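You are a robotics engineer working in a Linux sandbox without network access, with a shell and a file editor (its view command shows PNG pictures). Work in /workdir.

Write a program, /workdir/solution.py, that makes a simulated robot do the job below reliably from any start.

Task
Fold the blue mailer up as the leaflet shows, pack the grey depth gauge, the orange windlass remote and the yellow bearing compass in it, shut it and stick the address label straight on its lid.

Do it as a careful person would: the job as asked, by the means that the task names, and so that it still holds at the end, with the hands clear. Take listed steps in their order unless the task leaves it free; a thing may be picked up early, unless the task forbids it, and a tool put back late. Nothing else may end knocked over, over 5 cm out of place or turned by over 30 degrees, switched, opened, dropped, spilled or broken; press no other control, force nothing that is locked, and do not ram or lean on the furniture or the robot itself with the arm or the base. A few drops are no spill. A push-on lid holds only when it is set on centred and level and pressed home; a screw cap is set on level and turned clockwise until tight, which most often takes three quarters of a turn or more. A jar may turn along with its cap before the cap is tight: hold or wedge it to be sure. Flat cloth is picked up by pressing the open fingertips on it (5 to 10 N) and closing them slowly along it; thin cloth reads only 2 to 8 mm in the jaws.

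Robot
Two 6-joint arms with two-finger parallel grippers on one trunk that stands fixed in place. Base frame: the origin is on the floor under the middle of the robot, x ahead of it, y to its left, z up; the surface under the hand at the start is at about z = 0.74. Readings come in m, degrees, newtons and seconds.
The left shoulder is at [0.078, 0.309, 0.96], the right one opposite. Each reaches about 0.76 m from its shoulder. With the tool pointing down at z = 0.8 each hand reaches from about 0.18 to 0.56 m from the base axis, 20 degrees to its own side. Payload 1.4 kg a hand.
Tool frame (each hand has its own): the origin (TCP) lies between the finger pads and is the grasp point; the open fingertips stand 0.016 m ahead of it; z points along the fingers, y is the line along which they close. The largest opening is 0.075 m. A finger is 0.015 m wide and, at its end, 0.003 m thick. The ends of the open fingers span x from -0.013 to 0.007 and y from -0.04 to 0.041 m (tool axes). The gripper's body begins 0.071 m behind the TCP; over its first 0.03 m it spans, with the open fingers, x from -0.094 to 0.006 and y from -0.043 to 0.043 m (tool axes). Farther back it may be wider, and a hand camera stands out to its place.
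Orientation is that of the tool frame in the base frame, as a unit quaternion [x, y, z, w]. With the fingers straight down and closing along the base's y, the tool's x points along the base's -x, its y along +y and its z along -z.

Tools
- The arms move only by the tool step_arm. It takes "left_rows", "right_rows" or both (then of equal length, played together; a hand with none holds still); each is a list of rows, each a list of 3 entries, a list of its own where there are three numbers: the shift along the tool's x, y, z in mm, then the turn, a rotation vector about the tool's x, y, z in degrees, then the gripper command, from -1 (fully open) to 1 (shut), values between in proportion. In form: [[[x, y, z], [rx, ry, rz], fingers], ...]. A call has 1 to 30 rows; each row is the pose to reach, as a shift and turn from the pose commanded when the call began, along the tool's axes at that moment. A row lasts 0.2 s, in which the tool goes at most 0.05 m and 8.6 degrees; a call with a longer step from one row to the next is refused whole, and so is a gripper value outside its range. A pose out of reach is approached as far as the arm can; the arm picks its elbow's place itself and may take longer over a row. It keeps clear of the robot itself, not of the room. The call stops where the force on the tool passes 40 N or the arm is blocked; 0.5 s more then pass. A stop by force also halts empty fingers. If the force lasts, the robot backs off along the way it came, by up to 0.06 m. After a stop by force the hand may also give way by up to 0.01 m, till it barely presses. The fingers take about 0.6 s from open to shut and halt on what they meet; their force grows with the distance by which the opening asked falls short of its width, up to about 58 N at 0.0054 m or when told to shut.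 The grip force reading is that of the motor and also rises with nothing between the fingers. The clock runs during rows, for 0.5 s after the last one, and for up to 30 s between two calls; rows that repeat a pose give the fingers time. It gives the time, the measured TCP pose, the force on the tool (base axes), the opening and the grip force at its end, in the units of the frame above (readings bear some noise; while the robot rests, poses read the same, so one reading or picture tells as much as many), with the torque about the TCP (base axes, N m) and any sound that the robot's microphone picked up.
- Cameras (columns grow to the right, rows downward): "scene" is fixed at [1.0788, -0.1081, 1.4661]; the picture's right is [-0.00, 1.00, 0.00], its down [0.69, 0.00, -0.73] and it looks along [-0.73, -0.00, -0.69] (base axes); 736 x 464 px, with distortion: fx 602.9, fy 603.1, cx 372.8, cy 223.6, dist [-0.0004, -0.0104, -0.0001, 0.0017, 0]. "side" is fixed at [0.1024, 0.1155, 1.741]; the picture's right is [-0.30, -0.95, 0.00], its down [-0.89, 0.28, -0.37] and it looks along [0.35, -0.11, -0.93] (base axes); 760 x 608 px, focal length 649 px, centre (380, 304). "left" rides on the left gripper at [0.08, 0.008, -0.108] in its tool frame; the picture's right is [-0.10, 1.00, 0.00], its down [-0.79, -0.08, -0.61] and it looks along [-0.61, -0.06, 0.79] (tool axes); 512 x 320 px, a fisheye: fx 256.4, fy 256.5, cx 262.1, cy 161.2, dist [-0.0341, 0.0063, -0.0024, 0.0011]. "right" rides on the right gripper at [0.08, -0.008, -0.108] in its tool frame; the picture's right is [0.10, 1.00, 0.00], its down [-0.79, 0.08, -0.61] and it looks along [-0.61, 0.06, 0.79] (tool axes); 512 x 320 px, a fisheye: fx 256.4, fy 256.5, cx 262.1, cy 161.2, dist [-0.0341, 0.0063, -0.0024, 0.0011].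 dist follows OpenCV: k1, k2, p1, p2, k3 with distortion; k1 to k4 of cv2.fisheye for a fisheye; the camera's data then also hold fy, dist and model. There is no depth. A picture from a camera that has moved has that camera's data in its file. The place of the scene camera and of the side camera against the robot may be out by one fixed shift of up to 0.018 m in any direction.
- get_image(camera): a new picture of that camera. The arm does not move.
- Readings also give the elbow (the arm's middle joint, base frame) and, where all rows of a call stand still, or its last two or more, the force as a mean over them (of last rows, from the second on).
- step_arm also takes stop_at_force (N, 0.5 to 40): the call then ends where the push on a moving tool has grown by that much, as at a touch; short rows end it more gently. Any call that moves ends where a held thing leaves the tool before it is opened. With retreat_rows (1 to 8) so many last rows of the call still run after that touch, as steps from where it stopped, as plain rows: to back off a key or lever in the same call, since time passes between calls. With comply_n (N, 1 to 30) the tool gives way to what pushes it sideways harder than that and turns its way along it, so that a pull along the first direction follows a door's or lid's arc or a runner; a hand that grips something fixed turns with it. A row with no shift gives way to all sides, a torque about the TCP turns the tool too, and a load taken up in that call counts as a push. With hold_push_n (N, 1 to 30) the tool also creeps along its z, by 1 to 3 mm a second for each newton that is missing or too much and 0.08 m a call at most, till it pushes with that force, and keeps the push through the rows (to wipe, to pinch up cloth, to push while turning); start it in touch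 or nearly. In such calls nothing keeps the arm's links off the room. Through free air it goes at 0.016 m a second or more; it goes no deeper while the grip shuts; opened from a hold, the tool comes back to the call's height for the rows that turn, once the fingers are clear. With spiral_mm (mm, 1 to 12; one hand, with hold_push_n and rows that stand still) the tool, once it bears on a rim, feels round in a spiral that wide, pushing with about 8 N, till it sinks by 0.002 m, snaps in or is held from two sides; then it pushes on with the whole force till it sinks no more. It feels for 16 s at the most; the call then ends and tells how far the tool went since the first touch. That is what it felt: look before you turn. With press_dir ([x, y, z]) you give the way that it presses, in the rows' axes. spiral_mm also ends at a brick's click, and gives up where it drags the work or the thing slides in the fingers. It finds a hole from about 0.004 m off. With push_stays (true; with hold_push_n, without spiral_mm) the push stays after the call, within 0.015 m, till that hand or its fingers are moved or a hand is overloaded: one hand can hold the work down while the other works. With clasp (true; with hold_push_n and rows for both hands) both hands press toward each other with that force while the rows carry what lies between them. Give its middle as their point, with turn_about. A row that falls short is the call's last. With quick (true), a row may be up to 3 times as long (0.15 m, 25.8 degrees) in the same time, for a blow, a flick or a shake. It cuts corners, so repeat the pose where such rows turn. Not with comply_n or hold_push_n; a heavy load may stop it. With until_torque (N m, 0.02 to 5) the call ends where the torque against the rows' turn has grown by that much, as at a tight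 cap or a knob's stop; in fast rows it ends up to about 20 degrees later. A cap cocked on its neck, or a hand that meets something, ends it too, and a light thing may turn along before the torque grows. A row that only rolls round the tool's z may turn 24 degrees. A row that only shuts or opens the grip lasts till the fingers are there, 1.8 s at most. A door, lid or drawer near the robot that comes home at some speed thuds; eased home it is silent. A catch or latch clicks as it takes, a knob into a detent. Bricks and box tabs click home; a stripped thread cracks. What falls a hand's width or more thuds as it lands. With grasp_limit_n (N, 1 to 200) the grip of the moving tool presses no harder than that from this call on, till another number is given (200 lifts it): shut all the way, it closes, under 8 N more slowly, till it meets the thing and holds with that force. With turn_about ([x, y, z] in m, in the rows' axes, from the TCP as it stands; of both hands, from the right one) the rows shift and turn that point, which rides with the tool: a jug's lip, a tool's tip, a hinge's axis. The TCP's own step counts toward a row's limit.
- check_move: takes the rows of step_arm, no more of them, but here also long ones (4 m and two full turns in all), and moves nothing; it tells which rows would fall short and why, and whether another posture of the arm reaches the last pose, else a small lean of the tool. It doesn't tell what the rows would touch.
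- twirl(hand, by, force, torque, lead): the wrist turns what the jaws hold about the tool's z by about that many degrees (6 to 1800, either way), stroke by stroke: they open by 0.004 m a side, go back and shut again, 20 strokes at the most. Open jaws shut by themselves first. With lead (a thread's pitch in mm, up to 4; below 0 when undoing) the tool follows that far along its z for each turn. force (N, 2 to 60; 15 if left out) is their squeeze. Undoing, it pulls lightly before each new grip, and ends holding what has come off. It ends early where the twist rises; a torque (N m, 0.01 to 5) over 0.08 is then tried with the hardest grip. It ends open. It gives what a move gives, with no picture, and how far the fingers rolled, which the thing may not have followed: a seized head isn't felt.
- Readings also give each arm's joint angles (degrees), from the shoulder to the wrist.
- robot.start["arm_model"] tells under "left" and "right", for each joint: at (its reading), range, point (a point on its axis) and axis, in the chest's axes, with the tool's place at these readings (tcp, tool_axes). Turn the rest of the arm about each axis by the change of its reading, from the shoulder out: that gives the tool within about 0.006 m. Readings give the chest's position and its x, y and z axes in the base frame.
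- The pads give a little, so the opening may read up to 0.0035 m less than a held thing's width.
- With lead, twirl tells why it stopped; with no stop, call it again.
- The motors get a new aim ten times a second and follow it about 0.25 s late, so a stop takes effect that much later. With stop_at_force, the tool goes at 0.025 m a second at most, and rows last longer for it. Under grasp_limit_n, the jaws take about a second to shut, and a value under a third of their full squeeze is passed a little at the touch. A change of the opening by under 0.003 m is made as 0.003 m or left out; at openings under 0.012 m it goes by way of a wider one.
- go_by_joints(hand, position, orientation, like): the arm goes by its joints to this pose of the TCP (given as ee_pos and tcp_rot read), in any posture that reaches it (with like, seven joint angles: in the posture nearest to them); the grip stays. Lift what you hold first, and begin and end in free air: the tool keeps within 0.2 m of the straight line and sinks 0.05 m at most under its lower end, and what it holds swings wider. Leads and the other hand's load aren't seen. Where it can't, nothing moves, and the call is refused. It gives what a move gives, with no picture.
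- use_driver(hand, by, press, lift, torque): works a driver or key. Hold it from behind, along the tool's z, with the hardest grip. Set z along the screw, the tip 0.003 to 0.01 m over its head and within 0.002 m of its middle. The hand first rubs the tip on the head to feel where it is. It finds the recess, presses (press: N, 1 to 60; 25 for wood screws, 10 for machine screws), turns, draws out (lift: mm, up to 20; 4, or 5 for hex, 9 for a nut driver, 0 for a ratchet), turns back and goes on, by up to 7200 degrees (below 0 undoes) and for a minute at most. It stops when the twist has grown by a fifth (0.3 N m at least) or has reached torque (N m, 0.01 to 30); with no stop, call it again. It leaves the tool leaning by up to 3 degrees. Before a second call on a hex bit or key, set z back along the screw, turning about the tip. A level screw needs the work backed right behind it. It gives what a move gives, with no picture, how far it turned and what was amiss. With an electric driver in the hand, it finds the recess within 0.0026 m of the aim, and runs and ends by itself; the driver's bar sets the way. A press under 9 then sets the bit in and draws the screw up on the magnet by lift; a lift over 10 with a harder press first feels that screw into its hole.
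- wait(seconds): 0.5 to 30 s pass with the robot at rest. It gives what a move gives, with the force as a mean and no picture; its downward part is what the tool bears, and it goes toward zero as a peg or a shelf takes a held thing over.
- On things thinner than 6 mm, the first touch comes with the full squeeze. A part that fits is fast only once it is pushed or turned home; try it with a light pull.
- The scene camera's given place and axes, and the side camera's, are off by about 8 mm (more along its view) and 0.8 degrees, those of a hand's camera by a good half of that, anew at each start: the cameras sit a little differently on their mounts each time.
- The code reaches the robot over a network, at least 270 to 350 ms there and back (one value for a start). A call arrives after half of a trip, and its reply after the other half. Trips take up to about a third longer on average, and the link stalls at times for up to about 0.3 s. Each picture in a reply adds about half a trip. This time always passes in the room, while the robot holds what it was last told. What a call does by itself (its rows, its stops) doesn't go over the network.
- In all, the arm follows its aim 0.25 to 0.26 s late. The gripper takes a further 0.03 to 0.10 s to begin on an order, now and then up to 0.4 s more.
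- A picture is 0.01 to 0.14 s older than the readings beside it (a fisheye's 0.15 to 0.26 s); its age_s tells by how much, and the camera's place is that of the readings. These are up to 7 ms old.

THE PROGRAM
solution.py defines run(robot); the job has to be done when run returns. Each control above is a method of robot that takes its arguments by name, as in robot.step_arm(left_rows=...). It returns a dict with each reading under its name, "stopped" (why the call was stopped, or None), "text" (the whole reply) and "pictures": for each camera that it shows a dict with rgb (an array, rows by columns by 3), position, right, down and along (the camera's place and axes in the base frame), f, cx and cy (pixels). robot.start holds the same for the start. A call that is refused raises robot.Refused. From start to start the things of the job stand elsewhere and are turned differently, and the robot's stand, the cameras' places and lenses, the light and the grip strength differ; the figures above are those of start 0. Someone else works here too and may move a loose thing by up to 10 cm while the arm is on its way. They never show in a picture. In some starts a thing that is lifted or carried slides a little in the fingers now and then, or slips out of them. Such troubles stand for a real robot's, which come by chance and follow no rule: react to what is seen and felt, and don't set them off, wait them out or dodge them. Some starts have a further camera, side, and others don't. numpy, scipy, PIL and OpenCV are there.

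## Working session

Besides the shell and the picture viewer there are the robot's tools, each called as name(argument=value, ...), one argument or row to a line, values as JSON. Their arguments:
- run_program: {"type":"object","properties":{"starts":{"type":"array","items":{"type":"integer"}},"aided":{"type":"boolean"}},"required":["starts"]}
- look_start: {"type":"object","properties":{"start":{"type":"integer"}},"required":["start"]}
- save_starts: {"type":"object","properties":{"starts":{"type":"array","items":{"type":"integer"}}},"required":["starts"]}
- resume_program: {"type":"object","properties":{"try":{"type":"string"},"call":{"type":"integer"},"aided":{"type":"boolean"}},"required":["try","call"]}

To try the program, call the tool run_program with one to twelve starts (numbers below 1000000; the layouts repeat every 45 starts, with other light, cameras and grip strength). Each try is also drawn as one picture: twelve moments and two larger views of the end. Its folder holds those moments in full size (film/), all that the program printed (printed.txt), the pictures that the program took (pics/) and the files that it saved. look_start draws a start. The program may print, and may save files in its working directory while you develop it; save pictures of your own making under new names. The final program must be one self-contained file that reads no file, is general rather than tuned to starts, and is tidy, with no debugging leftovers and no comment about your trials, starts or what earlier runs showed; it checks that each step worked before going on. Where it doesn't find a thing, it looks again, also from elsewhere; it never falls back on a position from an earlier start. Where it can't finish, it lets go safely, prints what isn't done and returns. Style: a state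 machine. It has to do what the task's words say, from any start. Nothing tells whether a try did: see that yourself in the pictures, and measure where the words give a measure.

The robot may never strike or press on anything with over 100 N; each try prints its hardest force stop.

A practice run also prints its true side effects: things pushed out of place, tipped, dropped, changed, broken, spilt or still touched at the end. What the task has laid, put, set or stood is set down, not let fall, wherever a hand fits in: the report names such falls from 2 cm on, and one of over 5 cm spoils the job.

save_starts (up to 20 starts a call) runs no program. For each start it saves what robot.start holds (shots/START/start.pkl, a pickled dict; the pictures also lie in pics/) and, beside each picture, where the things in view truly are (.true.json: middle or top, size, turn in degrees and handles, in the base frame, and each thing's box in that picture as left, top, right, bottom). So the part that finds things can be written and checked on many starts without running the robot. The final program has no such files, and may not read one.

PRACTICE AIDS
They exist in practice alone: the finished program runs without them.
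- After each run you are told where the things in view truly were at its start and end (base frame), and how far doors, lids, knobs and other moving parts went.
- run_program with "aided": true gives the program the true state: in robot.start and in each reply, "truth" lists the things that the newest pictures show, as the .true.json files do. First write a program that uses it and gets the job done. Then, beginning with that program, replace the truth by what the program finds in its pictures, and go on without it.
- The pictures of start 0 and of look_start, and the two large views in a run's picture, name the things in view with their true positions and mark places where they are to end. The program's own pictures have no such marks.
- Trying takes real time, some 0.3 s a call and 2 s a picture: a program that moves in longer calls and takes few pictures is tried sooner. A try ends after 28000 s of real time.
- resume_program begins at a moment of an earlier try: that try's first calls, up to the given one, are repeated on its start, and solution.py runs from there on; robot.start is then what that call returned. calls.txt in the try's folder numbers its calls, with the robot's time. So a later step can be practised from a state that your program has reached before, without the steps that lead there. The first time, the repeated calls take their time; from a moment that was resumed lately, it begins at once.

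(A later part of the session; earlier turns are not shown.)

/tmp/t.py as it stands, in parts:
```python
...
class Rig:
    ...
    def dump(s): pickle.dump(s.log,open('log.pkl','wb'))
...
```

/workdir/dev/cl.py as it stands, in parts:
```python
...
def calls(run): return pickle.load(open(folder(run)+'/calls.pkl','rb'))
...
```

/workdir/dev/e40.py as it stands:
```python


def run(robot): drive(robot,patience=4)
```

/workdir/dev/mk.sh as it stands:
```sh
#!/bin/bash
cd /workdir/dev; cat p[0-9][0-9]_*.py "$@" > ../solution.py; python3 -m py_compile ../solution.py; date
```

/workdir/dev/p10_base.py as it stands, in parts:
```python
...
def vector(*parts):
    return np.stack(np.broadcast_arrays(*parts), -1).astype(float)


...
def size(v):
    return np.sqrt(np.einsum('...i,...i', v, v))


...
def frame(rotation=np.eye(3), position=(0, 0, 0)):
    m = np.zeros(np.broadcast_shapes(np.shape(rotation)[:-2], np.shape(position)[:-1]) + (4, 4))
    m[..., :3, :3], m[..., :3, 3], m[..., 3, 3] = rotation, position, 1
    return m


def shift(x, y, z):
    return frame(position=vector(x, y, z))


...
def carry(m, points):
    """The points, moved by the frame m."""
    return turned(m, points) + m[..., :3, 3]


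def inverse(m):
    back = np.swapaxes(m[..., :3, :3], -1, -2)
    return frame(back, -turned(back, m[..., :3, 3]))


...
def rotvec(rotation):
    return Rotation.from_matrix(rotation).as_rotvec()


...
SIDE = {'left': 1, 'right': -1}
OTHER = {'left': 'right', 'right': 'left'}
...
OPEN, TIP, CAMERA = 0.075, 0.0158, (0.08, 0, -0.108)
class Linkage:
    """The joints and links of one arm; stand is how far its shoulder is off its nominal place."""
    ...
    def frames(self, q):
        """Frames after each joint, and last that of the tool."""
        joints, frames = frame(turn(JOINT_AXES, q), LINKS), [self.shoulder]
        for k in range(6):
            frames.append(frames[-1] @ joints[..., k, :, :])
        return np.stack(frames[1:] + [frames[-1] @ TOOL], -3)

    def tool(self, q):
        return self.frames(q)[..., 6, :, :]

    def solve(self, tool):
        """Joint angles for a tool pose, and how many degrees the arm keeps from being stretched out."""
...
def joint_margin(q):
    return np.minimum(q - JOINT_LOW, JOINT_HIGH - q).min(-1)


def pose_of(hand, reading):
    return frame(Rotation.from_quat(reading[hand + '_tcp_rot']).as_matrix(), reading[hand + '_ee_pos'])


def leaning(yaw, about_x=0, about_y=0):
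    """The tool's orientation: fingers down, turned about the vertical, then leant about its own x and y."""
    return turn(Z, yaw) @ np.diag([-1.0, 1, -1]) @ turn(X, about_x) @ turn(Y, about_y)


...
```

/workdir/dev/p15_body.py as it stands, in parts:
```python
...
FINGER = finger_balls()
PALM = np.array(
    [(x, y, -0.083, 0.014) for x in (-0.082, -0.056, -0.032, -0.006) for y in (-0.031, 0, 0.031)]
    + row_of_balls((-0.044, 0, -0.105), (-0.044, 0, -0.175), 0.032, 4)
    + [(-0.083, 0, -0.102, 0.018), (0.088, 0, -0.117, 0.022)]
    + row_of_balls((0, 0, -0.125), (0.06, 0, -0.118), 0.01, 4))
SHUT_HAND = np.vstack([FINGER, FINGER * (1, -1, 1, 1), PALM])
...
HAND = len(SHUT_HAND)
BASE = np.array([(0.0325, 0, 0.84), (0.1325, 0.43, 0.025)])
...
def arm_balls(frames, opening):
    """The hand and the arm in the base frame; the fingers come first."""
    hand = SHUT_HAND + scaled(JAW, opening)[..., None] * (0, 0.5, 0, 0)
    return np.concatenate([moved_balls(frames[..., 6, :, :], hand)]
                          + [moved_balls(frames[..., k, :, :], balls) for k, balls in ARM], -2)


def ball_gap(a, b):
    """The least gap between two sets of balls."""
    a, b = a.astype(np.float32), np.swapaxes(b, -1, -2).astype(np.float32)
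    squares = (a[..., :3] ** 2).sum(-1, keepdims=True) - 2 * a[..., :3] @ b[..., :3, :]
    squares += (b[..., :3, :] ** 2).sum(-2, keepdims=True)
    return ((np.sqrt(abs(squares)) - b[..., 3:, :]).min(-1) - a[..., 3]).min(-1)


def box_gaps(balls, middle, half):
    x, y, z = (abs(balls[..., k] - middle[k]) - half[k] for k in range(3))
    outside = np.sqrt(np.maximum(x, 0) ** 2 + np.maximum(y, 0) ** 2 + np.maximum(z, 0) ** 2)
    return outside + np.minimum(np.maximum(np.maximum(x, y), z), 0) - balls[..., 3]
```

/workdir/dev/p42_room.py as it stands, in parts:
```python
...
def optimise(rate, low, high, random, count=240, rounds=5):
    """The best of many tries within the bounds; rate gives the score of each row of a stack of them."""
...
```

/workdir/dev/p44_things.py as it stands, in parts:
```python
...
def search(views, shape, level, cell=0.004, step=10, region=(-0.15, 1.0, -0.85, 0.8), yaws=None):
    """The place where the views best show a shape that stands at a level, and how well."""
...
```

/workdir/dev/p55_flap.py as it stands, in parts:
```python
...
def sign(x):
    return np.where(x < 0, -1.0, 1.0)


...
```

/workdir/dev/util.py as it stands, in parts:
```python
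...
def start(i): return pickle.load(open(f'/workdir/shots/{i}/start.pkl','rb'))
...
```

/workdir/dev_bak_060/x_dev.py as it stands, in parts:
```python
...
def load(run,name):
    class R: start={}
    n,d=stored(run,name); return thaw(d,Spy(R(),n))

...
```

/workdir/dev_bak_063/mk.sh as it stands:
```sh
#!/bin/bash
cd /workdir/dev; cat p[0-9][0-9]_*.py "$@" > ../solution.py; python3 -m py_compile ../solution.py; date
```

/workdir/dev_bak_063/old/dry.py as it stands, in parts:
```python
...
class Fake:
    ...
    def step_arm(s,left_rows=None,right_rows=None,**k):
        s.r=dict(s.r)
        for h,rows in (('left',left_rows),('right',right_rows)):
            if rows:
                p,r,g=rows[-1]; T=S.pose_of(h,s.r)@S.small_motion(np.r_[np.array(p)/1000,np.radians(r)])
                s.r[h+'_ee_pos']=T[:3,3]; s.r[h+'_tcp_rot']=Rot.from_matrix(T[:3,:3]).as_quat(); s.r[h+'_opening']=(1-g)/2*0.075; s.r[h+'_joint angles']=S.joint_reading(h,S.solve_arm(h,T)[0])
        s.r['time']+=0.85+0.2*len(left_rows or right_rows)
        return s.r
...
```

```bash
cd /workdir/dev; cat old/e6.py | cut -c1-200 | head -40; grep -h "would meet\|would touch" ../runs/*/trace.txt | sed 's/.*(row/(row/' | cut -c1-140 | sort | uniq -c | sort -rn | head -20; ls ../runs | head -30; cat util.py | cut -c1-200
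```

```text
def gap2(Tl,Tr,ol,orr):
    a=arm_balls('left',solve_arm('left',Tl)[0],ol); b=arm_balls('right',solve_arm('right',Tr)[0],orr)
    d=np.linalg.norm(a[:,None,:3]-b[None,:,:3],axis=2)-a[:,None,3]-b[None,:,3]
    i,j=np.unravel_index(d.argmin(),d.shape); return d.min(),i,j
def row(cmd,T,o):
    D=inverse(cmd)@T; return [(D[:3,3]*1000).tolist(),np.degrees(rotvec(D[:3,:3])).tolist(),1-2*o/OPEN]
def run(robot):
    import re
    g=Rig(robot); rng=np.random.default_rng(0)
    g.play({h:g.path(h,tool_pose((0.35,SIDE[h]*0.3,0.9)),op=0) for h in SIDE})
    out=[]; data=[]
    def ask(seq):
        r=robot.check_move(right_rows=[row(g.cmd['right'],P,0) for P in seq])
        m=re.search(r'row (\d+): ([^;]*)',r['text'])
        return (int(m.group(1))-1,m.group(2)) if m else (len(seq)-1,'free')
    for ori,op in (((-90,0,-25),0),((-90,0,-25),0.075),((-45,20,-35),0),((0,-35,0),0),((-130,0,0),0.03)):
        Tl=tool_pose((0.38,0.03,0.82),*ori); g.go('left',Tl,op=op); n=0
        while n<20:
            T=tool_pose((rng.uniform(.28,.48),-0.28,rng.uniform(.78,.88)),rng.uniform(-30,130),rng.uniform(-40,40),rng.uniform(-40,10))
            seq=[]
            for d in np.arange(0,0.35,0.002):
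                P=shift(0,d,0)@T
                if solve_arm('right',P)[1]<3: break
                gp=gap2(Tl,P,op,0)
                if not seq and gp[0]<0.08: break
                if not seq or gp[0]<min(0.06,seq[-1][1][0]-0.0015): seq.append((P,gp))
                if gp[0]<-0.01 or len(seq)==30: break
            if not seq or seq[-1][1][0]>0.005: continue
            n+=1; k,why=ask([s[0] for s in seq])
            out.append((round(seq[k][1][0]*1000),int(seq[k][1][1]),int(seq[k][1][2]),why[-5:])); data.append(('arm',Tl,op,seq[k][0],why,k))
    print(sorted(out,key=lambda a:a[0]))
    g.go('left',tool_pose((0.35,0.35,0.95)))
    n=0
    while n<80:
        T=tool_pose((0.36,rng.uniform(-.45,.05),rng.uniform(.755,.86)),rng.uniform(-60,150),rng.uniform(-45,45),rng.uniform(-45,20))
        seq=[shift(-d,0,0)@T for d in np.arange(0,0.21,0.007)]
        if min(solve_arm('right',P)[1] for P in seq)<2: continue
        n+=1; k,why=ask(seq); data.append(('body',seq[k],why,k))
    pickle.dump(data,open('keep.pkl','wb'))
      1 (row 9: the arm would meet the other arm; short by 0.013 m and 2.0 degrees)', "left joints allow a turn about the tool's z of: [0.0, -130.0]
      1 (row 6: the arm would meet the robot's body; short by 0.008 m and 1.0 degrees)", "right joints allow a turn about the tool's z of: [30.0, 0.
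      1 (row 5: the arm would meet the robot's body; short by 0.005 m and 5.0 degrees)", "left joints allow a turn about the tool's z of: [0.0, -50.
      1 (row 2: the arm would meet the robot's body; short by 0.003 m and 0.0 degrees)", "right joints allow a turn about the tool's z of: [30.0, 0.
      1 (row 2: the arm would meet the other arm; short by 0.005 m and 7.0 degrees)', "left joints allow a turn about the tool's z of: [0.0, -170.0]
      1 (row 28: the arm would meet the robot's body; short by 0.024 m and 4.0 degrees)", "right joints allow a turn about the tool's z of: [0.0, -5
      1 (row 22: the arm would meet the robot's body; short by 0.02 m and 2.0 degrees)", "right joints allow a turn about the tool's z of: [10.0, 0.
      1 (row 1: the arm would meet the robot's body; short by 0.003 m and 1.0 degrees)", "right joints allow a turn about the tool's z of: [30.0, 0.
      1 (row 11: the arm would meet the other arm; short by 0.01 m and 1.0 degrees)', "left joints allow a turn about the tool's z of: [0.0, -140.0]
      1 (row 10: the arm would meet the robot's body; short by 0.004 m and 1.0 degrees)", "right joints allow a turn about the tool's z of: [30.0, -
004_start0
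005_start14
006_start14
007_start14
008_start14
009_start14
010_start14
011_start14
012_start14
013_start14
014_start14
015_start14
016_start14
017_start0
017_start14
017_start17
018_start14
019_start14
020_start14
021_start14
022_start14
023_start14
024_start14
025_start14
026_start14
027_start14
028_start14
029_start14
030_start14
031_start14
import json,glob,pickle,os
import numpy as np, cv2
from scipy.spatial.transform import Rotation as Rot
np.set_printoptions(precision=4,suppress=True,linewidth=200)
def truth(i):
    T={}
    for f in glob.glob(f'/workdir/shots/{i}/pics/*.true.json'):
        for t in json.load(open(f))['things']: T[t['name']]=t
    return T
def start(i): return pickle.load(open(f'/workdir/shots/{i}/start.pkl','rb'))
def loadpic(path):
    d=json.load(open(path[:-4]+'.json'))
    d={k:(np.array(v) if isinstance(v,list) else v) for k,v in d.items()}
    d['rgb']=cv2.imread(path)[:,:,::-1].copy()
    return d
def save(name,rgb): cv2.imwrite('/workdir/v/'+name+'.png',np.ascontiguousarray(rgb[:,:,::-1]) if rgb.ndim==3 else rgb)
def gam(im,g=0.6): return (255*(im/255.)**g).astype(np.uint8)
def proj(c,P):
    R=np.array([c['right'],c['down'],c['along']]); X=(np.asarray(P)-c['position'])@R.T
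    fx=c['f']; fy=c.get('fy',fx); d=c.get('dist')
    if c.get('model')=='fisheye':
        r=np.hypot(X[...,0],X[...,1])+1e-12; t=np.arctan2(r,X[...,2]); t2=t*t
        s=t*(1+t2*(d[0]+t2*(d[1]+t2*(d[2]+t2*d[3]))))/r
        x,y=X[...,0]*s,X[...,1]*s
    else:
        x,y=X[...,0]/X[...,2],X[...,1]/X[...,2]
        if d is not None:
            r2=x*x+y*y; k=1+r2*(d[0]+r2*(d[1]+r2*d[4]))
            x,y=x*k+2*d[2]*x*y+d[3]*(r2+2*x*x), y*k+d[2]*(r2+2*y*y)+2*d[3]*x*y
    return np.stack([fx*x+c['cx'],fy*y+c['cy']],-1)
```

```bash
cd /workdir/dev; cat > t48.py <<'E'
from lib import *
from cl import calls
for f in sorted(glob.glob('/workdir/runs/06*/trace.txt')):
    run=f.split('/')[-2]
    for l in open(f):
        if 'would meet' not in l: continue
        n=int(l.split()[1]); c=[c for c in calls(run) if c['n'] in(n,n+1)]
        if not c: continue
        c=c[0]; h='left' if 'left hand out' in l else 'right'
        A={k:Linkage(k) for k in SIDE}
        print(run,n,h,l[l.find('(row'):][:70].strip(),c['stack'][1:5])
        for key in ('aim','reading'):
            B={k:arm_balls(A[k].frames(c['arms'][k][key]),c['arms'][k]['grip']) for k in SIDE}
            a,b=B[h],B[OTHER[h]]
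            d=np.linalg.norm(a[:,None,:3]-b[None,:,:3],axis=2)-a[:,None,3]-b[None,:,3]; i,j=np.unravel_index(d.argmin(),d.shape)
            g=box_gaps(a[:HAND],*BASE); d2=np.linalg.norm(a[:HAND,None,:3]-a[None,HAND:,:3],axis=2)-a[:HAND,None,3]-a[None,HAND:,3]
            i2,j2=np.unravel_index(d2[:,:9].argmin(),d2[:,:9].shape)
            print('   ',key,c['arms'][h][key].round().tolist(),'other %.0f (%d,%d)'%(1000*d.min(),i-HAND,j-HAND),'base %.0f (%d)'%(1000*g.min(),g.argmin()-HAND),a[g.argmin()].round(3),'own %.0f (%d,%d)'%(1000*d2[:,:9].min(),i2-HAND,j2))
print(HAND,len(FINGER),len(PALM))
E
OMP_NUM_THREADS=1 python3 t48.py
```

```text
Traceback (most recent call last):
  File "/workdir/dev/t48.py", line 7, in <module>
    n=int(l.split()[1]); c=[c for c in calls(run) if c['n'] in(n,n+1)]
                                       ~~~~~^^^^^
  File "/workdir/dev/cl.py", line 4, in calls
    def calls(run): return pickle.load(open(folder(run)+'/calls.pkl','rb'))
                                       ~~~~^^^^^^^^^^^^^^^^^^^^^^^^^^^^^^^
FileNotFoundError: [Errno 2] No such file or directory: '/workdir/runs/062_start19/calls.pkl'
```

```bash
cd /workdir/dev; sed -i "s#runs/06\*/trace#runs/06[3-9]*/trace#" t48.py; OMP_NUM_THREADS=1 python3 t48.py
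```

```text
063_start1 342 right (row 22: the arm would meet the robot's body; short by 0.02 m and 2.0 ['move', 'travel', 'gaze', 'measure']
    aim [105.0, 24.0, -34.0, 51.0, -1.0, 56.0] other 170 (-23,2) base 238 (-51) [-0.103  0.198  1.105  0.002] own 94 (-7,8)
    reading [96.0, 21.0, -38.0, 36.0, 15.0, 76.0] other 188 (-22,4) base 363 (-51) [-0.083  0.233  1.23   0.002] own 103 (-7,8)
063_start10 318 right (row 10: the arm would meet the robot's body; short by 0.004 m and 1.0 ['move', 'travel', 'arrive', 'begin']
    aim [-7.0, 10.0, 66.0, 23.0, 42.0, -96.0] other 84 (-42,-5) base 16 (-11) [ 0.195 -0.292  0.84   0.014] own 79 (-7,0)
    reading [-7.0, 10.0, 65.0, 24.0, 41.0, -95.0] other 50 (-23,-5) base 20 (-11) [ 0.199 -0.293  0.843  0.014] own 83 (-7,0)
063_start6 409 right (row 1: the arm would meet the robot's body; short by 0.003 m and 1.0 ['move', 'pinch', 'fold_front', 'drive']
    aim [68.0, 53.0, -3.0, 35.0, 3.0, -20.0] other 132 (13,-23) base 15 (-11) [0.194 0.079 0.809 0.014] own 103 (-7,8)
    reading [67.0, 49.0, -7.0, 37.0, 1.0, -21.0] other 100 (12,-23) base 31 (-11) [0.21  0.096 0.847 0.014] own 102 (-7,8)
063_start6 430 right (row 6: the arm would meet the robot's body; short by 0.008 m and 1.0 ['move', 'pinch', 'fold_front', 'drive']
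    aim [67.0, 54.0, -4.0, 35.0, 6.0, -21.0] other 134 (13,-23) base 14 (-52) [0.176 0.156 0.792 0.012] own 103 (-7,8)
    reading [67.0, 49.0, -7.0, 35.0, 2.0, -22.0] other 101 (12,-23) base 13 (-57) [0.19  0.107 0.823 0.012] own 103 (-7,8)
063_start6 432 right (row 2: the arm would meet the robot's body; short by 0.003 m and 0.0 ['move', 'withdraw', 'recover', 'drive']
    aim [67.0, 43.0, -7.0, 42.0, 3.0, -22.0] other 84 (12,-23) base 15 (-57) [0.191 0.1   0.873 0.012] own 100 (-7,8)
    reading [68.0, 49.0, -7.0, 35.0, 2.0, -22.0] other 101 (12,-23) base 13 (-57) [0.19  0.107 0.823 0.012] own 103 (-7,8)
063_start7 337 right (row 28: the arm would meet the robot's body; short by 0.024 m and 4.0 ['move', 'travel', 'gaze', 'measure']
    aim [99.0, -10.0, -32.0, 71.0, -4.0, -64.0] other 100 (-51,6) base 411 (-80) [0.057 0.022 1.278 0.002] own 79 (-7,8)
    reading [93.0, -8.0, -36.0, 71.0, -6.0, -62.0] other 84 (-80,7) base 424 (-80) [0.098 0.025 1.291 0.002] own 79 (-7,8)
063_start9 350 left (row 11: the arm would meet the other arm; short by 0.01 m and 1.0 deg ['move', 'travel', 'arrive', 'begin']
    aim [-71.0, 46.0, -7.0, 37.0, 9.0, 15.0] other 21 (13,3) base 16 (-13) [ 0.194 -0.112  0.869  0.014] own 102 (-7,8)
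    reading [-56.0, 24.0, -5.0, 50.0, 7.0, 23.0] other 46 (12,7) base 172 (-13) [ 0.277 -0.027  1.013  0.014] own 95 (-7,8)
065_start5 1026 left (row 9: the arm would meet the other arm; short by 0.013 m and 2.0 deg ['move', 'travel', 'gaze', 'measure']
    aim [-67.0, 23.0, 29.0, 39.0, 49.0, 35.0] other 42 (-77,-20) base 47 (-22) [0.222 0.005 0.886 0.014] own 104 (-5,8)
    reading [-70.0, 0.0, 1.0, 80.0, 53.0, 2.0] other 46 (12,6) base 235 (-51) [0.272 0.112 1.077 0.002] own 63 (-5,8)
066_start5 936 left (row 2: the arm would meet the other arm; short by 0.005 m and 7.0 deg ['follow', 'shut_lid', 'drive', 'run']
    aim [-51.0, 25.0, 7.0, 37.0, 4.0, 42.0] other 39 (12,6) base 138 (-28) [0.302 0.005 0.927 0.012] own 102 (-7,8)
    reading [-50.0, 28.0, 1.0, 49.0, -3.0, 43.0] other 34 (12,7) base 131 (-33) [0.294 0.012 0.922 0.01 ] own 96 (-7,8)
80 29 22
```

```bash
cd /workdir/dev; cat > e42.py <<'E'

import pickle, time
def run(robot):
    rng=np.random.default_rng(0); A={h:Linkage(h) for h in SIDE}; Q={h:A[h].solve(pose_of(h,robot.start))[0] for h in SIDE}; OP={h:OPEN for h in SIDE}
    data=[]; texts=[]
    def go(h,q,op):
        p=A[h].tool(q)
        robot.go_by_joints(hand=h,position=p[:3,3].tolist(),orientation=Rotation.from_matrix(p[:3,:3]).as_quat().tolist())
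        r=robot.step_arm(**{h+'_rows':[[[0,0,0],[0,0,0],1-2*op/OPEN]]*3}); Q[h]=q; OP[h]=op
        return {k:A[k].solve(pose_of(k,r))[0] for k in SIDE}
    def sample(h,lo,hi,n=3000):
        v=rng.uniform((-180,-75,-75)+lo,(180,75,60)+hi,(n,6)).T
        p=frame(leaning(*v[:3]),vector(v[3],v[4]*SIDE[h],v[5])); q,st=A[h].solve(p)
        b=arm_balls(A[h].frames(q),OPEN)
        ok=(joint_margin(q)>5)&(st>5)&(abs(A[h].tool(q)-p).max((1,2))<1e-4)
        return q[ok],b[ok]
    def ask(h,qs,op):
        back=inverse(A[h].tool(Q[h]))
        rows=[[(m[:3,3]*1000).tolist(),np.degrees(rotvec(m[:3,:3])).tolist(),1-2*op/OPEN] for m in back@A[h].tool(qs)]
        try: t=robot.check_move(**{h+'_rows':rows})['text']
        except robot.Refused as e: t='refused '+str(e)
        return t
    def probe(h,gap,lo,hi,far,count,extra):
        n=0
        for _ in range(40):
            qs,bs=sample(h,lo,hi); g=gap(bs); free=np.flatnonzero((g>far)&(bs[...,2].min(1)>0.76)); hit=np.flatnonzero(g<-0.012)
            if not len(free) or not len(hit): continue
            for b in rng.permutation(hit)[:60]:
                a=free[np.argsort((abs(qs[free]-qs[b])*(1,1,1,.5,.4,.2)).sum(1)+0.3*abs(qs[free]-Q[h]).sum(1))[0]]
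                line=np.linspace(qs[a],qs[b],200); gl=gap(arm_balls(A[h].frames(line),OP[h]))
                if gl.min()>-0.008: continue
                pick=sorted({int(np.argmax(gl<v)) for v in np.linspace(far,-0.008,29)}|{0})
                t=ask(h,line[pick],OP[h]); data.append(dict(hand=h,qs=line[pick],text=t,op=dict(OP),Q=dict(Q),**extra)); n+=1
                if n==count: return
    home={h:A[h].solve(frame(leaning(0),(0.33,0.36*SIDE[h],0.98)))[0] for h in SIDE}
    for k in range(28):
        s='left' if k%2 else 'right'; h=OTHER[s]
        try:
            go(h,home[h],[0,0.03,OPEN][k%3]); go(s,home[s],0)
            qs,bs=sample(s,(0.3,-0.08,0.86),(0.5,0.12,1.0)); ok=((bs[...,2]-bs[...,3]).min(1)>0.82)&(bs[...,0].max(1)<0.56)&(ball_gap(bs,arm_balls(A[h].frames(home[h]),OPEN))>0.08)&(bs[:,:HAND,0].min(1)>0.22)
            R=go(s,qs[ok][0],[0,0.003,0.04][k//2%3])
        except robot.Refused as e: print(k,e); continue
        other=arm_balls(A[s].frames(Q[s]),OP[s])
        probe(h,lambda b:ball_gap(b,other),(0.26,-0.15,0.78),(0.52,0.25,1.1),0.065,45,dict(kind='arm',read=R))
    for h in SIDE: go(h,home[h],0)
    for h in SIDE:
        for op in (0,OPEN):
            go(h,home[h],op)
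            probe(h,lambda b:box_gaps(b[...,:HAND,:],*BASE).min(-1),(0.15,-0.15,0.75),(0.35,0.45,0.95),0.05,70,dict(kind='base'))
        probe(h,lambda b:box_gaps(b[...,:HAND,:],(-0.2,0,1.1),(0.2,0.2,0.3)).min(-1),(-0.05,-0.15,0.92),(0.35,0.3,1.35),0.16,60,dict(kind='head'))
        probe(h,lambda b:ball_gap(b[...,:HAND,:],b[...,HAND:HAND+6,:])-0.03,(0.1,0.1,0.85),(0.35,0.5,1.2),0.03,20,dict(kind='own'))
    pickle.dump(data,open('keep.pkl','wb')); print(len(data)); print(data[0]['text'][:600])
E
cat p10_base.py p15_body.py e42.py > ../solution.py
```

```text
(no output)
```

run_program(
  starts=[0],
  aided=true,
)

```text
start 0: the program ran to its end; ended at 824 s after 1880 calls; force stops 0; side effects: none; picture: runs/067_start0/film.png
truly, at the start (base frame, m): blue mailer middle [0.36, -0.149, 0.741], turned -104.0 degrees; grey depth gauge middle [0.573, 0.156, 0.758], turned -101.0 degrees; blue mailer inside top [0.364, -0.15, 0.743], turned -104.0 degrees; orange windlass remote middle [0.484, 0.169, 0.758], turned -94.0 degrees; yellow bearing compass middle [0.4, 0.181, 0.758], turned -98.0 degrees; address label middle [0.46, -0.393, 0.815], turned -123.0 degrees; blue mailer right outer wall middle [0.327, -0.282, 0.741], turned to 0.0 degrees (shut 90.0, open 0.0); blue mailer front wall middle [0.268, -0.126, 0.741], turned to 0.0 degrees (shut 90.0, open 0.0); blue mailer right front ear middle [0.238, -0.25, 0.741], turned to -0.0 degrees (shut 90.0, open 0.0); blue mailer right wall top middle [0.318, -0.318, 0.741], turned to 0.0 degrees (shut 90.0, open 0.0); blue mailer back wall middle [0.452, -0.172, 0.741], turned to -0.0 degrees (shut 90.0, open 0.0); blue mailer right back ear middle [0.42, -0.295, 0.741], turned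 to 0.0 degrees (shut 90.0, open 0.0); blue mailer right inner wall middle [0.309, -0.353, 0.741], turned to 0.0 degrees (shut 90.0, open 0.0); blue mailer left outer wall middle [0.393, -0.016, 0.741], turned to 0.0 degrees (shut 90.0, open 0.0); blue mailer left front ear middle [0.299, -0.003, 0.741], turned to -0.0 degrees (shut 90.0, open 0.0); blue mailer right lid wing middle [0.515, -0.308, 0.741], turned to 0.0 degrees (shut 90.0, open 0.0)
truly, at the end (base frame, m): blue mailer middle [0.36, -0.149, 0.741], turned -104.0 degrees; grey depth gauge middle [0.573, 0.156, 0.758], turned -101.0 degrees; blue mailer inside top [0.364, -0.15, 0.743], turned -104.0 degrees; orange windlass remote middle [0.484, 0.169, 0.758], turned -94.0 degrees; yellow bearing compass middle [0.4, 0.181, 0.758], turned -98.0 degrees; address label middle [0.46, -0.393, 0.815], turned -123.0 degrees; blue mailer right inner wall middle [0.309, -0.353, 0.741], turned to 0.0 degrees (shut 90.0, open 0.0); blue mailer right wall top middle [0.318, -0.318, 0.741], turned to 0.0 degrees (shut 90.0, open 0.0); blue mailer right outer wall middle [0.327, -0.282, 0.741], turned to 0.0 degrees (shut 90.0, open 0.0); blue mailer right back ear middle [0.42, -0.295, 0.741], turned to 0.0 degrees (shut 90.0, open 0.0); label feeder middle [0.492, -0.414, 0.777], turned -123.0 degrees; blue mailer right front ear middle [0.238, -0.25, 0.741], turned to -0.0 degrees (shut 90.0, open 0.0); blue mailer right lid wing middle [0.515, -0.308, 0.741], turned to 0.0 degrees (shut 90.0, open 0.0); teal crew t-shirt middle [0.572, 0.406, 0.774], its own corners (two of the hem, then the upper outer ends) [[0.538, 0.295, 0.751], [0.629, 0.401, 0.746], [0.615, 0.414, 0.758], [0.498, 0.367, 0.745]], the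 middle of its top edge [0.601, 0.469, 0.749], 19% lying open; blue mailer back wall middle [0.452, -0.172, 0.741], turned to -0.0 degrees (shut 90.0, open 0.0); white washing basket middle [0.58, 0.398, 0.77], turned 0.0 degrees
truly, parts that move: blue mailer right outer wall turns from 90 (shut) to 0 (open) degrees: 0 at the start, 0 to 0 on the way, 0 at the end; blue mailer front wall turns from 90 (shut) to 0 (open) degrees: 0 at the start, 0 to 0 on the way, 0 at the end; blue mailer right front ear turns from 90 (shut) to 0 (open) degrees: -0 at the start, -0 to -0 on the way, -0 at the end; blue mailer right wall top turns from 90 (shut) to 0 (open) degrees: 0 at the start, 0 to 0 on the way, 0 at the end; blue mailer back wall turns from 90 (shut) to 0 (open) degrees: -0 at the start, -0 to -0 on the way, -0 at the end; blue mailer right back ear turns from 90 (shut) to 0 (open) degrees: 0 at the start, 0 to 0 on the way, 0 at the end; blue mailer right inner wall turns from 90 (shut) to 0 (open) degrees: 0 at the start, 0 to 0 on the way, 0 at the end; blue mailer left outer wall turns from 90 (shut) to 0 (open) degrees: 0 at the start, 0 to 0 on the way, 0 at the end
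1700
left hand would fall short: row 29, 30 (row 29: the arm would meet the other arm; short by 0.006 m and 0.0 degrees; no clear posture reaches the last pose from here; it does with the tool turned by [-3.0, -28.0, 11.0] degrees about the base axes)
```

```bash
cd /workdir/dev; ./mk.sh x_dev.py e40.py; cat > t49.py <<'E'
from lib import *
D=pickle.load(open('/workdir/runs/067_start0/keep.pkl','rb')); A={h:Linkage(h) for h in SIDE}
B=[]; why=collections.Counter()
for d in D:
    m=re.search(r'\(row (\d+): ([^;]*); short by ([\d.]+) m and ([\d.]+)',d['text'])
    if not m: why[d['kind'],d['text'][:40]]+=1; d['k']=None; d['why']='free'; continue
    d['k']=int(m[1])-1; d['why']=m[2]; d['short']=float(m[3]),float(m[4]); why[d['kind'],m[2],min(d['k'],2)]+=1
if __name__=='__main__':
    for k,v in sorted(why.items()): print(k,v)
    G=collections.defaultdict(list)
    grp=lambda i:'finger' if i<58 and SHUT_HAND[i,2]>-0.04 else 'fbase' if i<58 else 'palm' if i<70 else 'motor' if i<74 else 'knob' if i==74 else 'cam' if i==75 else 'stalk' if i<80 else 'upper' if i<86 else 'fore' if i<92 else 'wrist'
    for d in D:
        if d['kind']=='arm' and d['k'] and 'other' in d['why']:
            h=d['hand']; s=OTHER[h]; a=arm_balls(A[h].frames(d['qs'][d['k']]),d['op'][h]); b=arm_balls(A[s].frames(d['Q'][s]),d['op'][s])
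            x=np.linalg.norm(a[:,None,:3]-b[None,:,:3],axis=2)-a[:,None,3]-b[None,:,3]; i,j=np.unravel_index(x.argmin(),x.shape)
            G[tuple(sorted((grp(i),grp(j))))].append(1000*x.min())
    for k,v in sorted(G.items()): print(k,len(v),np.percentile(v,[0,10,50,90,100]).round())
E
OMP_NUM_THREADS=1 python3 t49.py
```

```text
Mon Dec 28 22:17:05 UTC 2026
('arm', 'every row is in reach') 597
('arm', 'joint 4 at its end (1 is at the shoulder)', 0) 5
('arm', 'the arm would meet the other arm', 0) 25
('arm', 'the arm would meet the other arm', 2) 622
('arm', "the arm would meet the robot's body", 0) 8
('arm', "the arm would meet the robot's body", 1) 1
('arm', "the arm would meet the robot's body", 2) 2
('base', 'every row is in reach') 106
('base', 'joint 6 at its end (1 is at the shoulder)', 2) 3
('base', "the arm would meet the robot's body", 0) 3
('base', "the arm would meet the robot's body", 1) 3
('base', "the arm would meet the robot's body", 2) 165
('head', 'every row is in reach') 111
('head', 'joint 4 at its end (1 is at the shoulder)', 2) 3
('head', 'joint 6 at its end (1 is at the shoulder)', 2) 1
('head', "the arm would meet the robot's body", 2) 5
('own', 'every row is in reach') 35
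('own', 'joint 4 at its end (1 is at the shoulder)', 0) 1
('own', "the arm would meet the robot's body", 1) 1
('own', "the arm would meet the robot's body", 2) 3
('cam', 'fbase') 1 [-8. -8. -8. -8. -8.]
('cam', 'finger') 3 [-0.  2. 10. 12. 13.]
('cam', 'fore') 5 [-8. -8. -8. -5. -5.]
('cam', 'stalk') 1 [-8. -8. -8. -8. -8.]
('cam', 'wrist') 3 [-8. -8. -6. -6. -6.]
('fbase', 'finger') 2 [-8. -7. -3.  1.  2.]
('fbase', 'fore') 36 [-9. -6.  2.  7. 10.]
('fbase', 'knob') 1 [-9. -9. -9. -9. -9.]
('fbase', 'motor') 27 [-8. -4. -1.  2.  5.]
('fbase', 'palm') 12 [-9. -8. -7.  4.  7.]
('fbase', 'wrist') 80 [-9. -7.  1.  7. 10.]
('finger', 'fore') 12 [-3. -2. -0.  2.  4.]
('finger', 'knob') 5 [-8. -8. -7. -3. -1.]
('finger', 'motor') 21 [-6. -6. -3.  2.  4.]
('finger', 'palm') 10 [-8. -6. -2.  3.  8.]
('finger', 'stalk') 5 [-9. -8. -8. -5. -3.]
('finger', 'wrist') 57 [-9. -8. -3.  5.  8.]
('fore', 'fore') 4 [-6. -6. -6. -2. -0.]
('fore', 'knob') 2 [-6. -6. -6. -6. -6.]
('fore', 'palm') 24 [-6. -6. -1.  6. 23.]
('fore', 'wrist') 127 [-10.  -8.  -1.   7.  44.]
('knob', 'wrist') 3 [-8. -8. -6. -4. -4.]
('motor', 'palm') 12 [-9. -8. -1.  2.  5.]
('motor', 'wrist') 27 [-9. -7. -3.  1.  4.]
('palm', 'palm') 6 [-9. -9. -6. -1. -0.]
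('palm', 'wrist') 80 [-9. -8. -3.  2. 10.]
('stalk', 'wrist') 1 [-6. -6. -6. -6. -6.]
('upper', 'wrist') 5 [-3. -2. -0. 12. 21.]
('wrist', 'wrist') 50 [-10.  -9.  -4.   2.   5.]
```

```bash
cd /workdir/dev; cat > t50.py <<'E'
from t49 import *
from cl import calls
grp=lambda i:'finger' if i<58 and SHUT_HAND[i,2]>-0.04 else 'fbase' if i<58 else 'palm' if i<70 else 'motor' if i<74 else 'knob' if i==74 else 'cam' if i==75 else 'stalk' if i<80 else 'upper' if i<86 else 'fore' if i<92 else 'wrist'
H=[];F=[]
for d in D:
    if d['kind']!='arm' or d['k']==0: continue
    h=d['hand']; s=OTHER[h]; fs=A[s].frames(d['Q'][s])
    if d['k'] and 'other' in d['why']: H.append((A[h].frames(d['qs'][d['k']]),d['op'][h],fs,d['op'][s])); F.append((A[h].frames(d['qs'][d['k']-1]),d['op'][h],fs,d['op'][s]))
    elif d['k'] is None: F.append((A[h].frames(d['qs'][-1]),d['op'][h],fs,d['op'][s]))
for run,n,h in(('066_start5',936,'left'),('063_start9',350,'left')):
    c=[c for c in calls(run) if c['n']==n][0]; s=OTHER[h]; H.append((A[h].frames(c['arms'][h]['aim']),c['arms'][h]['grip'],A[s].frames(c['arms'][s]['aim']),c['arms'][s]['grip']))
def pack(L): return [np.array(x) for x in zip(*L)]
H,F=pack(H),pack(F)
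if __name__=='__main__':
    a,b=arm_balls(H[0],H[1]),arm_balls(H[2],H[3]); g=ball_gap(a,b)
    for k in np.argsort(-g)[:16]:
        x=np.linalg.norm(a[k,:,None,:3]-b[k,None,:,:3],axis=2)-a[k,:,None,3]-b[k,None,:,3]; i,j=np.unravel_index(x.argmin(),x.shape)
        li=lambda i:6 if i<80 else 1 if i<86 else 2 if i<92 else 3
        print(k,'%.0f'%(1000*g[k]),grp(i),i,(1000*carry(inverse(H[0][k][li(i)]),b[k,j,:3])).round(),grp(j),j,(1000*carry(inverse(H[2][k][li(j)]),a[k,i,:3])).round())
    ga=np.flatnonzero(g>0.007); fa,fb=arm_balls(F[0],F[1]),arm_balls(F[2],F[3]); gf=ball_gap(fa,fb)
    rng=np.random.default_rng(0); res=[]
    for link in(1,2,3,4,5):
        def rate(T):
            out=[]
            for t in T:
                def gp(fr,ob): return (size(ob[...,:3]-carry(fr[:,link],t[:3])[:,None])-ob[...,3]).min(1)-t[3]
                hh=np.minimum(np.minimum(gp(H[0][ga],b[ga]),gp(H[2][ga],a[ga])),g[ga]); ff=np.minimum(gp(F[0],fb),gp(F[2],fa))
                out.append((g[ga]-np.maximum(hh,0.003)).sum()-np.maximum(np.minimum(gf,-0.008)-ff,0).sum()*0.5)
            return np.array(out)
        lo,hi={1:((-.08,-.08,0.1),(.08,.08,.34)),2:((-.08,-.08,-.06),(.3,.08,.14)),3:((-.05,-.08,-.06),(.14,.08,.15)),4:((-.08,-.08,-.06),(.1,.08,.15)),5:((-.05,-.08,-.1),(.14,.08,.15))}[link]
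        t,sc=optimise(rate,lo+(0.015,),hi+(0.05,),rng,100,6); print(link,t.round(3),round(sc,3),'of',(g[ga]-0.003).sum().round(3))
E
OMP_NUM_THREADS=1 OPENBLAS_NUM_THREADS=1 python3 t50.py
```

```text
365 44 fore 86 [ 39. 122.  25.] wrist 92 [152. -11. 158.]
622 39 wrist 92 [132. -50. 154.] fore 86 [ 39. 118.  83.]
348 25 fore 87 [ 67. 106.  46.] wrist 92 [149. -14. 136.]
107 23 fore 89 [168. -77.  43.] palm 60 [-155.   51.  -59.]
354 21 upper 85 [-25. 102. 260.] wrist 92 [152.  -7. 131.]
623 21 wrist 93 [  8. -51. 133.] upper 83 [ 67.  75. 168.]
339 20 fore 87 [74. 94. 16.] wrist 92 [122.  19. 149.]
352 20 fore 87 [ 75. 101.  45.] wrist 92 [139. -11. 138.]
342 15 fore 87 [82. 84.  6.] wrist 92 [100.  23. 151.]
336 13 cam 75 [  85.   37. -118.] finger 32 [-16. -38.  20.]
362 12 fore 87 [93. 81.  9.] wrist 92 [ 92.  15. 151.]
350 10 cam 75 [ 82. -28. -98.] finger 0 [ 9. 31. 33.]
473 10 fbase 57 [-115.  -12.  -26.] wrist 92 [73. 57. 86.]
349 10 fore 87 [97. 74.  4.] wrist 92 [ 82.  16. 150.]
238 10 fore 91 [237. -68.  75.] fbase 57 [-127.   -2.  -18.]
477 10 fbase 57 [-115.  -98.  -61.] wrist 92 [100. -24. 110.]
1 [0.024 0.053 0.215 0.04 ] 0.161 of 0.339
2 [0.025 0.043 0.047 0.047] 0.196 of 0.339
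3 [0.005 0.021 0.005 0.034] 0.013 of 0.339
4 [ 0.006 -0.01   0.074  0.026] 0.024 of 0.339
5 [-0.    -0.016 -0.007  0.018] 0.002 of 0.339
```

```bash
cd /workdir/dev; cat > t51.py <<'E'
from t50 import *
a,b=arm_balls(H[0],H[1]),arm_balls(H[2],H[3]); g=ball_gap(a,b); fa,fb=arm_balls(F[0],F[1]),arm_balls(F[2],F[3]); gf=ball_gap(fa,fb)
def gp(fr,ob,link,t): return (size(ob[...,:3]-carry(fr[:,link],t[:3])[:,None])-ob[...,3]).min(1)-t[3]
for link,t in((2,(0.025,0.043,0.047,0.047)),(2,(0.025,-0.043,0.047,0.047)),(2,(0,0.043,0,0.045)),(2,(0,-0.043,0,0.045)),(1,(0,0.04,0.2,0.04)),(1,(0,-0.04,0.2,0.04))):
    t=np.array(t)
    for side in(1,-1):
        hh=np.r_[gp(H[0],b,link,t)[np.sign(H[0][:,0,1,3])==side],gp(H[2],a,link,t)[np.sign(H[2][:,0,1,3])==side]]; ff=np.r_[gp(F[0],fb,link,t)[np.sign(F[0][:,0,1,3])==side],gp(F[2],fa,link,t)[np.sign(F[2][:,0,1,3])==side]]
        print(link,t,side,'hit',(1000*np.sort(hh)[:10]).round(),'free',(1000*np.sort(ff)[:10]).round())
print('base')
for kind in('base','head','own'):
  R=[]
  for d in D:
    if d['kind']==kind and d['k'] and 'body' in d['why']:
        h=d['hand']; x=arm_balls(A[h].frames(d['qs'][d['k']]),d['op'][h]); gg=box_gaps(x,*BASE); i=gg.argmin(); R.append((round(1000*gg[i]),grp(i),h[0],d['op'][h],x[i,:3].round(3).tolist(),round(1000*ball_gap(x[:HAND],x[HAND:HAND+6])),x[:,:3][x[:HAND,0].argmin()].round(2).tolist(),d['qs'][d['k']].round().tolist()))
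  for r in sorted(R)[::-1][:14]: print(kind,*r)
  if kind=='base':
    for k in sorted({r[1] for r in R}): print(k,np.percentile([r[0] for r in R if r[1]==k],[0,10,50,90,100]))
E
OMP_NUM_THREADS=1 OPENBLAS_NUM_THREADS=1 python3 t51.py
```

```text
2 [0.025 0.043 0.047 0.047] 1 hit [42. 47. 47. 48. 50. 57. 62. 64. 67. 67.] free [47. 48. 49. 51. 53. 54. 57. 57. 59. 59.]
2 [0.025 0.043 0.047 0.047] -1 hit [-11. -10. -10. -10. -10.  -7.  -6.  -4.  -4.  -4.] free [-9. -9. -8. -8. -7. -7. -5. -5. -2. -2.]
2 [ 0.025 -0.043  0.047  0.047] 1 hit [-12.  -2.  -0.   1.   2.   4.   7.   9.  11.  12.] free [-11.  -6.  -5.  -0.   0.   1.   3.   4.   7.   9.]
2 [ 0.025 -0.043  0.047  0.047] -1 hit [17. 25. 25. 27. 30. 45. 54. 54. 57. 58.] free [20. 20. 24. 26. 28. 30. 34. 37. 40. 46.]
2 [0.    0.043 0.    0.045] 1 hit [51. 56. 68. 77. 78. 82. 83. 85. 85. 88.] free [54. 55. 58. 70. 75. 79. 79. 80. 81. 84.]
2 [0.    0.043 0.    0.045] -1 hit [-21. -20. -15.  -7.  -5.   5.   6.   6.   6.   7.] free [-24. -19. -18. -13.  -4.  -3.   6.   7.   7.   8.]
2 [ 0.    -0.043  0.     0.045] 1 hit [12. 17. 26. 30. 35. 36. 41. 45. 45. 46.] free [14. 18. 22. 24. 27. 27. 33. 33. 37. 42.]
2 [ 0.    -0.043  0.     0.045] -1 hit [-2. 16. 17. 29. 32. 54. 63. 66. 67. 67.] free [ 1. 19. 20. 22. 32. 35. 55. 56. 65. 65.]
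1 [0.   0.04 0.2  0.04] 1 hit [ 54.  80.  89.  93.  98.  99. 108. 112. 113. 119.] free [ 56.  85.  85.  90.  90.  97.  99. 101. 105. 107.]
1 [0.   0.04 0.2  0.04] -1 hit [ 6. 10. 10. 23. 25. 26. 26. 27. 28. 29.] free [ 5.  9. 11. 11. 20. 25. 26. 27. 27. 28.]
1 [ 0.   -0.04  0.2   0.04] 1 hit [24. 36. 64. 67. 68. 68. 74. 81. 81. 85.] free [27. 38. 68. 69. 69. 69. 71. 72. 74. 74.]
1 [ 0.   -0.04  0.2   0.04] -1 hit [25. 39. 40. 46. 49. 61. 69. 76. 76. 78.] free [27. 41. 42. 48. 51. 58. 69. 70. 71. 72.]
base
base 50 finger l 0.075 [0.207, 0.439, 0.895] -23 [0.11, 0.34, 0.95] [46.0, -39.0, 62.0, 33.0, -16.0, 1.0]
base 50 fbase l 0.075 [0.202, 0.372, 0.914] 2 [0.13, 0.32, 1.0] [52.0, -9.0, 55.0, 44.0, -57.0, -6.0]
base 49 fbase l 0.075 [0.202, 0.373, 0.914] -15 [0.12, 0.32, 0.98] [48.0, -10.0, 54.0, 49.0, -55.0, 7.0]
base 14 cam r 0 [0.111, -0.326, 0.901] 3 [0.11, -0.33, 0.9] [-38.0, -4.0, 64.0, 26.0, 43.0, -14.0]
base 14 cam l 0 [0.089, 0.375, 0.901] 18 [0.09, 0.38, 0.9] [68.0, 11.0, 50.0, 63.0, -67.0, 63.0]
base 12 fbase r 0.075 [0.188, -0.3, 0.811] -2 [0.12, -0.31, 0.91] [-28.0, 30.0, 55.0, 39.0, 58.0, -18.0]
base 10 cam r 0 [0.108, -0.35, 0.897] 13 [0.11, -0.35, 0.9] [-50.0, 13.0, 54.0, 46.0, 62.0, -40.0]
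base 9 fbase l 0.075 [0.144, 0.093, 0.886] -7 [0.05, 0.12, 0.97] [-90.0, -4.0, 63.0, 32.0, 71.0, 7.0]
base 9 cam r 0 [0.156, -0.167, 0.784] 161 [0.16, -0.17, 0.78] [30.0, 41.0, 61.0, -54.0, 61.0, 22.0]
base 8 finger r 0.075 [0.133, -0.226, 0.875] -24 [0.07, -0.11, 1.02] [86.0, -1.0, 50.0, 68.0, -34.0, 3.0]
base 6 fbase r 0.075 [0.176, -0.424, 0.802] 132 [0.18, -0.42, 0.8] [-43.0, 45.0, 31.0, 58.0, 20.0, 61.0]
base 6 fbase r 0.075 [0.148, -0.447, 0.808] 159 [0.08, -0.55, 0.84] [-85.0, 48.0, 39.0, 41.0, 43.0, 80.0]
base 4 palm l 0.075 [0.183, -0.172, 0.858] 233 [0.18, -0.12, 0.95] [-74.0, 44.0, 4.0, 18.0, 22.0, 41.0]
base 4 cam r 0 [0.089, -0.381, 0.891] 31 [0.09, -0.38, 0.89] [-41.0, -10.0, 62.0, 43.0, 43.0, -51.0]
cam [-10.  -8.  -5.  10.  14.]
fbase [-9.  -8.  -4.   4.4 50. ]
finger [-9.  -8.  -4.   1.4 50. ]
fore [-10.   -9.6  -8.   -8.   -8. ]
knob [-8.  -8.  -8.  -6.4 -6. ]
motor [-8.  -8.  -5.5  1.   2. ]
palm [-9.  -8.  -6.  -0.7  4. ]
stalk [-6.  -6.  -6.  -1.2  0. ]
wrist [-22.  -21.6 -16.  -10.6  -7. ]
head 50 upper r 0.075 [0.066, -0.281, 0.96] 197 [0.04, -0.01, 1.06] [71.0, -11.0, 41.0, 4.0, 56.0, -79.0]
head 50 upper r 0.075 [0.064, -0.28, 0.96] 180 [0.0, 0.07, 1.1] [80.0, 15.0, -25.0, 80.0, 55.0, -92.0]
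head 50 upper r 0.075 [0.058, -0.28, 0.96] 52 [0.02, -0.02, 1.09] [96.0, 6.0, 23.0, 69.0, -56.0, 11.0]
head 50 upper l 0.075 [0.061, 0.28, 0.96] 195 [0.04, -0.06, 1.12] [-87.0, -13.0, 45.0, -14.0, 0.0, 95.0]
head 30 cam l 0.075 [0.068, 0.223, 0.917] 6 [0.03, 0.22, 1.06] [-104.0, -67.0, 75.0, 19.0, 45.0, -5.0]
own 1 finger r 0.075 [0.138, -0.433, 0.836] 31 [0.02, -0.4, 0.93] [-82.0, -1.0, 50.0, 61.0, 37.0, -57.0]
own -2 finger r 0.075 [0.153, -0.378, 0.865] 60 [0.0, -0.42, 0.91] [-85.0, 17.0, 45.0, 63.0, 36.0, -64.0]
own -3 fbase l 0.075 [0.094, 0.117, 0.874] 27 [0.04, 0.11, 0.99] [-94.0, 5.0, 52.0, 66.0, 29.0, 60.0]
own -6 finger r 0.075 [0.124, -0.193, 0.861] 34 [0.06, -0.11, 0.88] [88.0, 6.0, 45.0, 61.0, -26.0, -23.0]
```

View /workdir/start0/pics/000_scene.png

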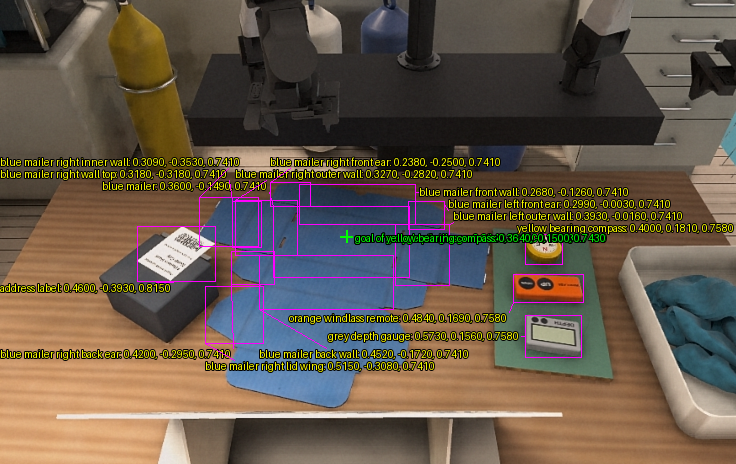

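```bash
cd /workdir/dev; cat > e43.py <<'E'

import pickle, time
def run(robot):
    A={h:Linkage(h) for h in SIDE}; Q={h:A[h].solve(pose_of(h,robot.start))[0] for h in SIDE}; h='right'
    def go(h,q,op):
        p=A[h].tool(q)
        robot.go_by_joints(hand=h,position=p[:3,3].tolist(),orientation=Rotation.from_matrix(p[:3,:3]).as_quat().tolist())
        r=robot.step_arm(**{h+'_rows':[[[0,0,0],[0,0,0],1-2*op/OPEN]]*3}); Q[h]=q
    def rows(poses,op): return [[(m[:3,3]*1000).tolist(),np.degrees(rotvec(m[:3,:3])).tolist(),1-2*op/OPEN] for m in inverse(A[h].tool(Q[h]))@poses]
    go('left',A['left'].solve(frame(leaning(0),(0.33,0.4,0.98)))[0],0)
    for q in ([68,49,-7,36,2,-21],[-7,10,66,23,42,-96]):
      for op in (0,0.04,OPEN):
        P=A[h].tool(np.array(q,float)); poses=shift(np.linspace(0.04,-0.018,30),0,0)@P
        try:
            go(h,A[h].solve(poses[0])[0],op)
            t=robot.check_move(right_rows=rows(poses,op))['text']; m=re.search(r'\(row (\d+): ([^;]*)',t); k=int(m[1])-1 if m else 29
            b=arm_balls(A[h].frames(A[h].solve(poses[k])[0]),op); g=box_gaps(b,*BASE)
            print(op,'check',k,m and m[2][-8:],'hand %.0f arm %.0f'%(1000*g[:HAND].min(),1000*g[HAND:].min()),end=' ')
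            t=robot.step_arm(right_rows=rows(poses,op))['text']; m=re.search(r'\(row (\d+): ([^;]*)',t); print('step',m and int(m[1])-1)
        except robot.Refused as e: print(e)
E
cat p10_base.py p15_body.py e43.py > ../solution.py; python3 - <<'E'
import pickle,glob
for i in (0,6,10):
    s=pickle.load(open(f'/workdir/shots/{i}/start.pkl','rb')); m=s['arm_model']['right']
    print(i,s['chest position'],str(m)[:420])
E
```

```text
0 [0.0, -0.0001, 0.9602] {'at': [15.97, 13.5, 0.0, 95.09, 72.48, 90.3, 15.96], 'range': [[-148.0, 173.0], [-88.0, 118.0], [0.0, 0.0], [2.0, 175.0], [-88.0, 88.0], [2.0, 178.0], [-118.0, 118.0]], 'point': [[0.06, -0.3, -0.0409], [0.0792, -0.2945, 0.0], [0.0792, -0.2945, 0.0], [0.1385, -0.2775, 0.2567], [0.3801, -0.2084, 0.2355], [0.4168, -0.1979, 0.1608], [0.3782, -0.2091, 0.1262]], 'axis': [[0.0, 0.0, 1.0], [-0.2752, 0.9614, 0.0], [0.0, 0.0,
6 [0.0001, 0.0001, 0.9602] {'at': [47.52, 23.85, 0.0, 81.16, 75.0, 89.55, 47.32], 'range': [[-148.0, 173.0], [-88.0, 118.0], [0.0, 0.0], [2.0, 175.0], [-88.0, 88.0], [2.0, 178.0], [-118.0, 118.0]], 'point': [[0.06, -0.3, -0.0409], [0.0735, -0.2852, 0.0], [0.0735, -0.2852, 0.0], [0.1456, -0.2065, 0.2415], [0.3159, -0.0205, 0.236], [0.3426, 0.0086, 0.162], [0.3157, -0.0204, 0.1267]], 'axis': [[0.0, 0.0, 1.0], [-0.7375, 0.6754, 0.0], [0.0, 0.0, 0
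10 [0.0001, 0.0001, 0.9601] {'at': [-31.94, 4.8, 0.0, 90.43, 84.55, 90.93, -31.5], 'range': [[-148.0, 173.0], [-88.0, 118.0], [0.0, 0.0], [2.0, 175.0], [-88.0, 88.0], [2.0, 178.0], [-118.0, 118.0]], 'point': [[0.06, -0.3, -0.0409], [0.077, -0.3106, 0.0], [0.077, -0.3106, 0.0], [0.0957, -0.3222, 0.2631], [0.3074, -0.4542, 0.3005], [0.3412, -0.4753, 0.2267], [0.3075, -0.455, 0.1912]], 'axis': [[0.0, 0.0, 1.0], [0.5291, 0.8486, 0.0], [0.0, 0.0, 0.
```

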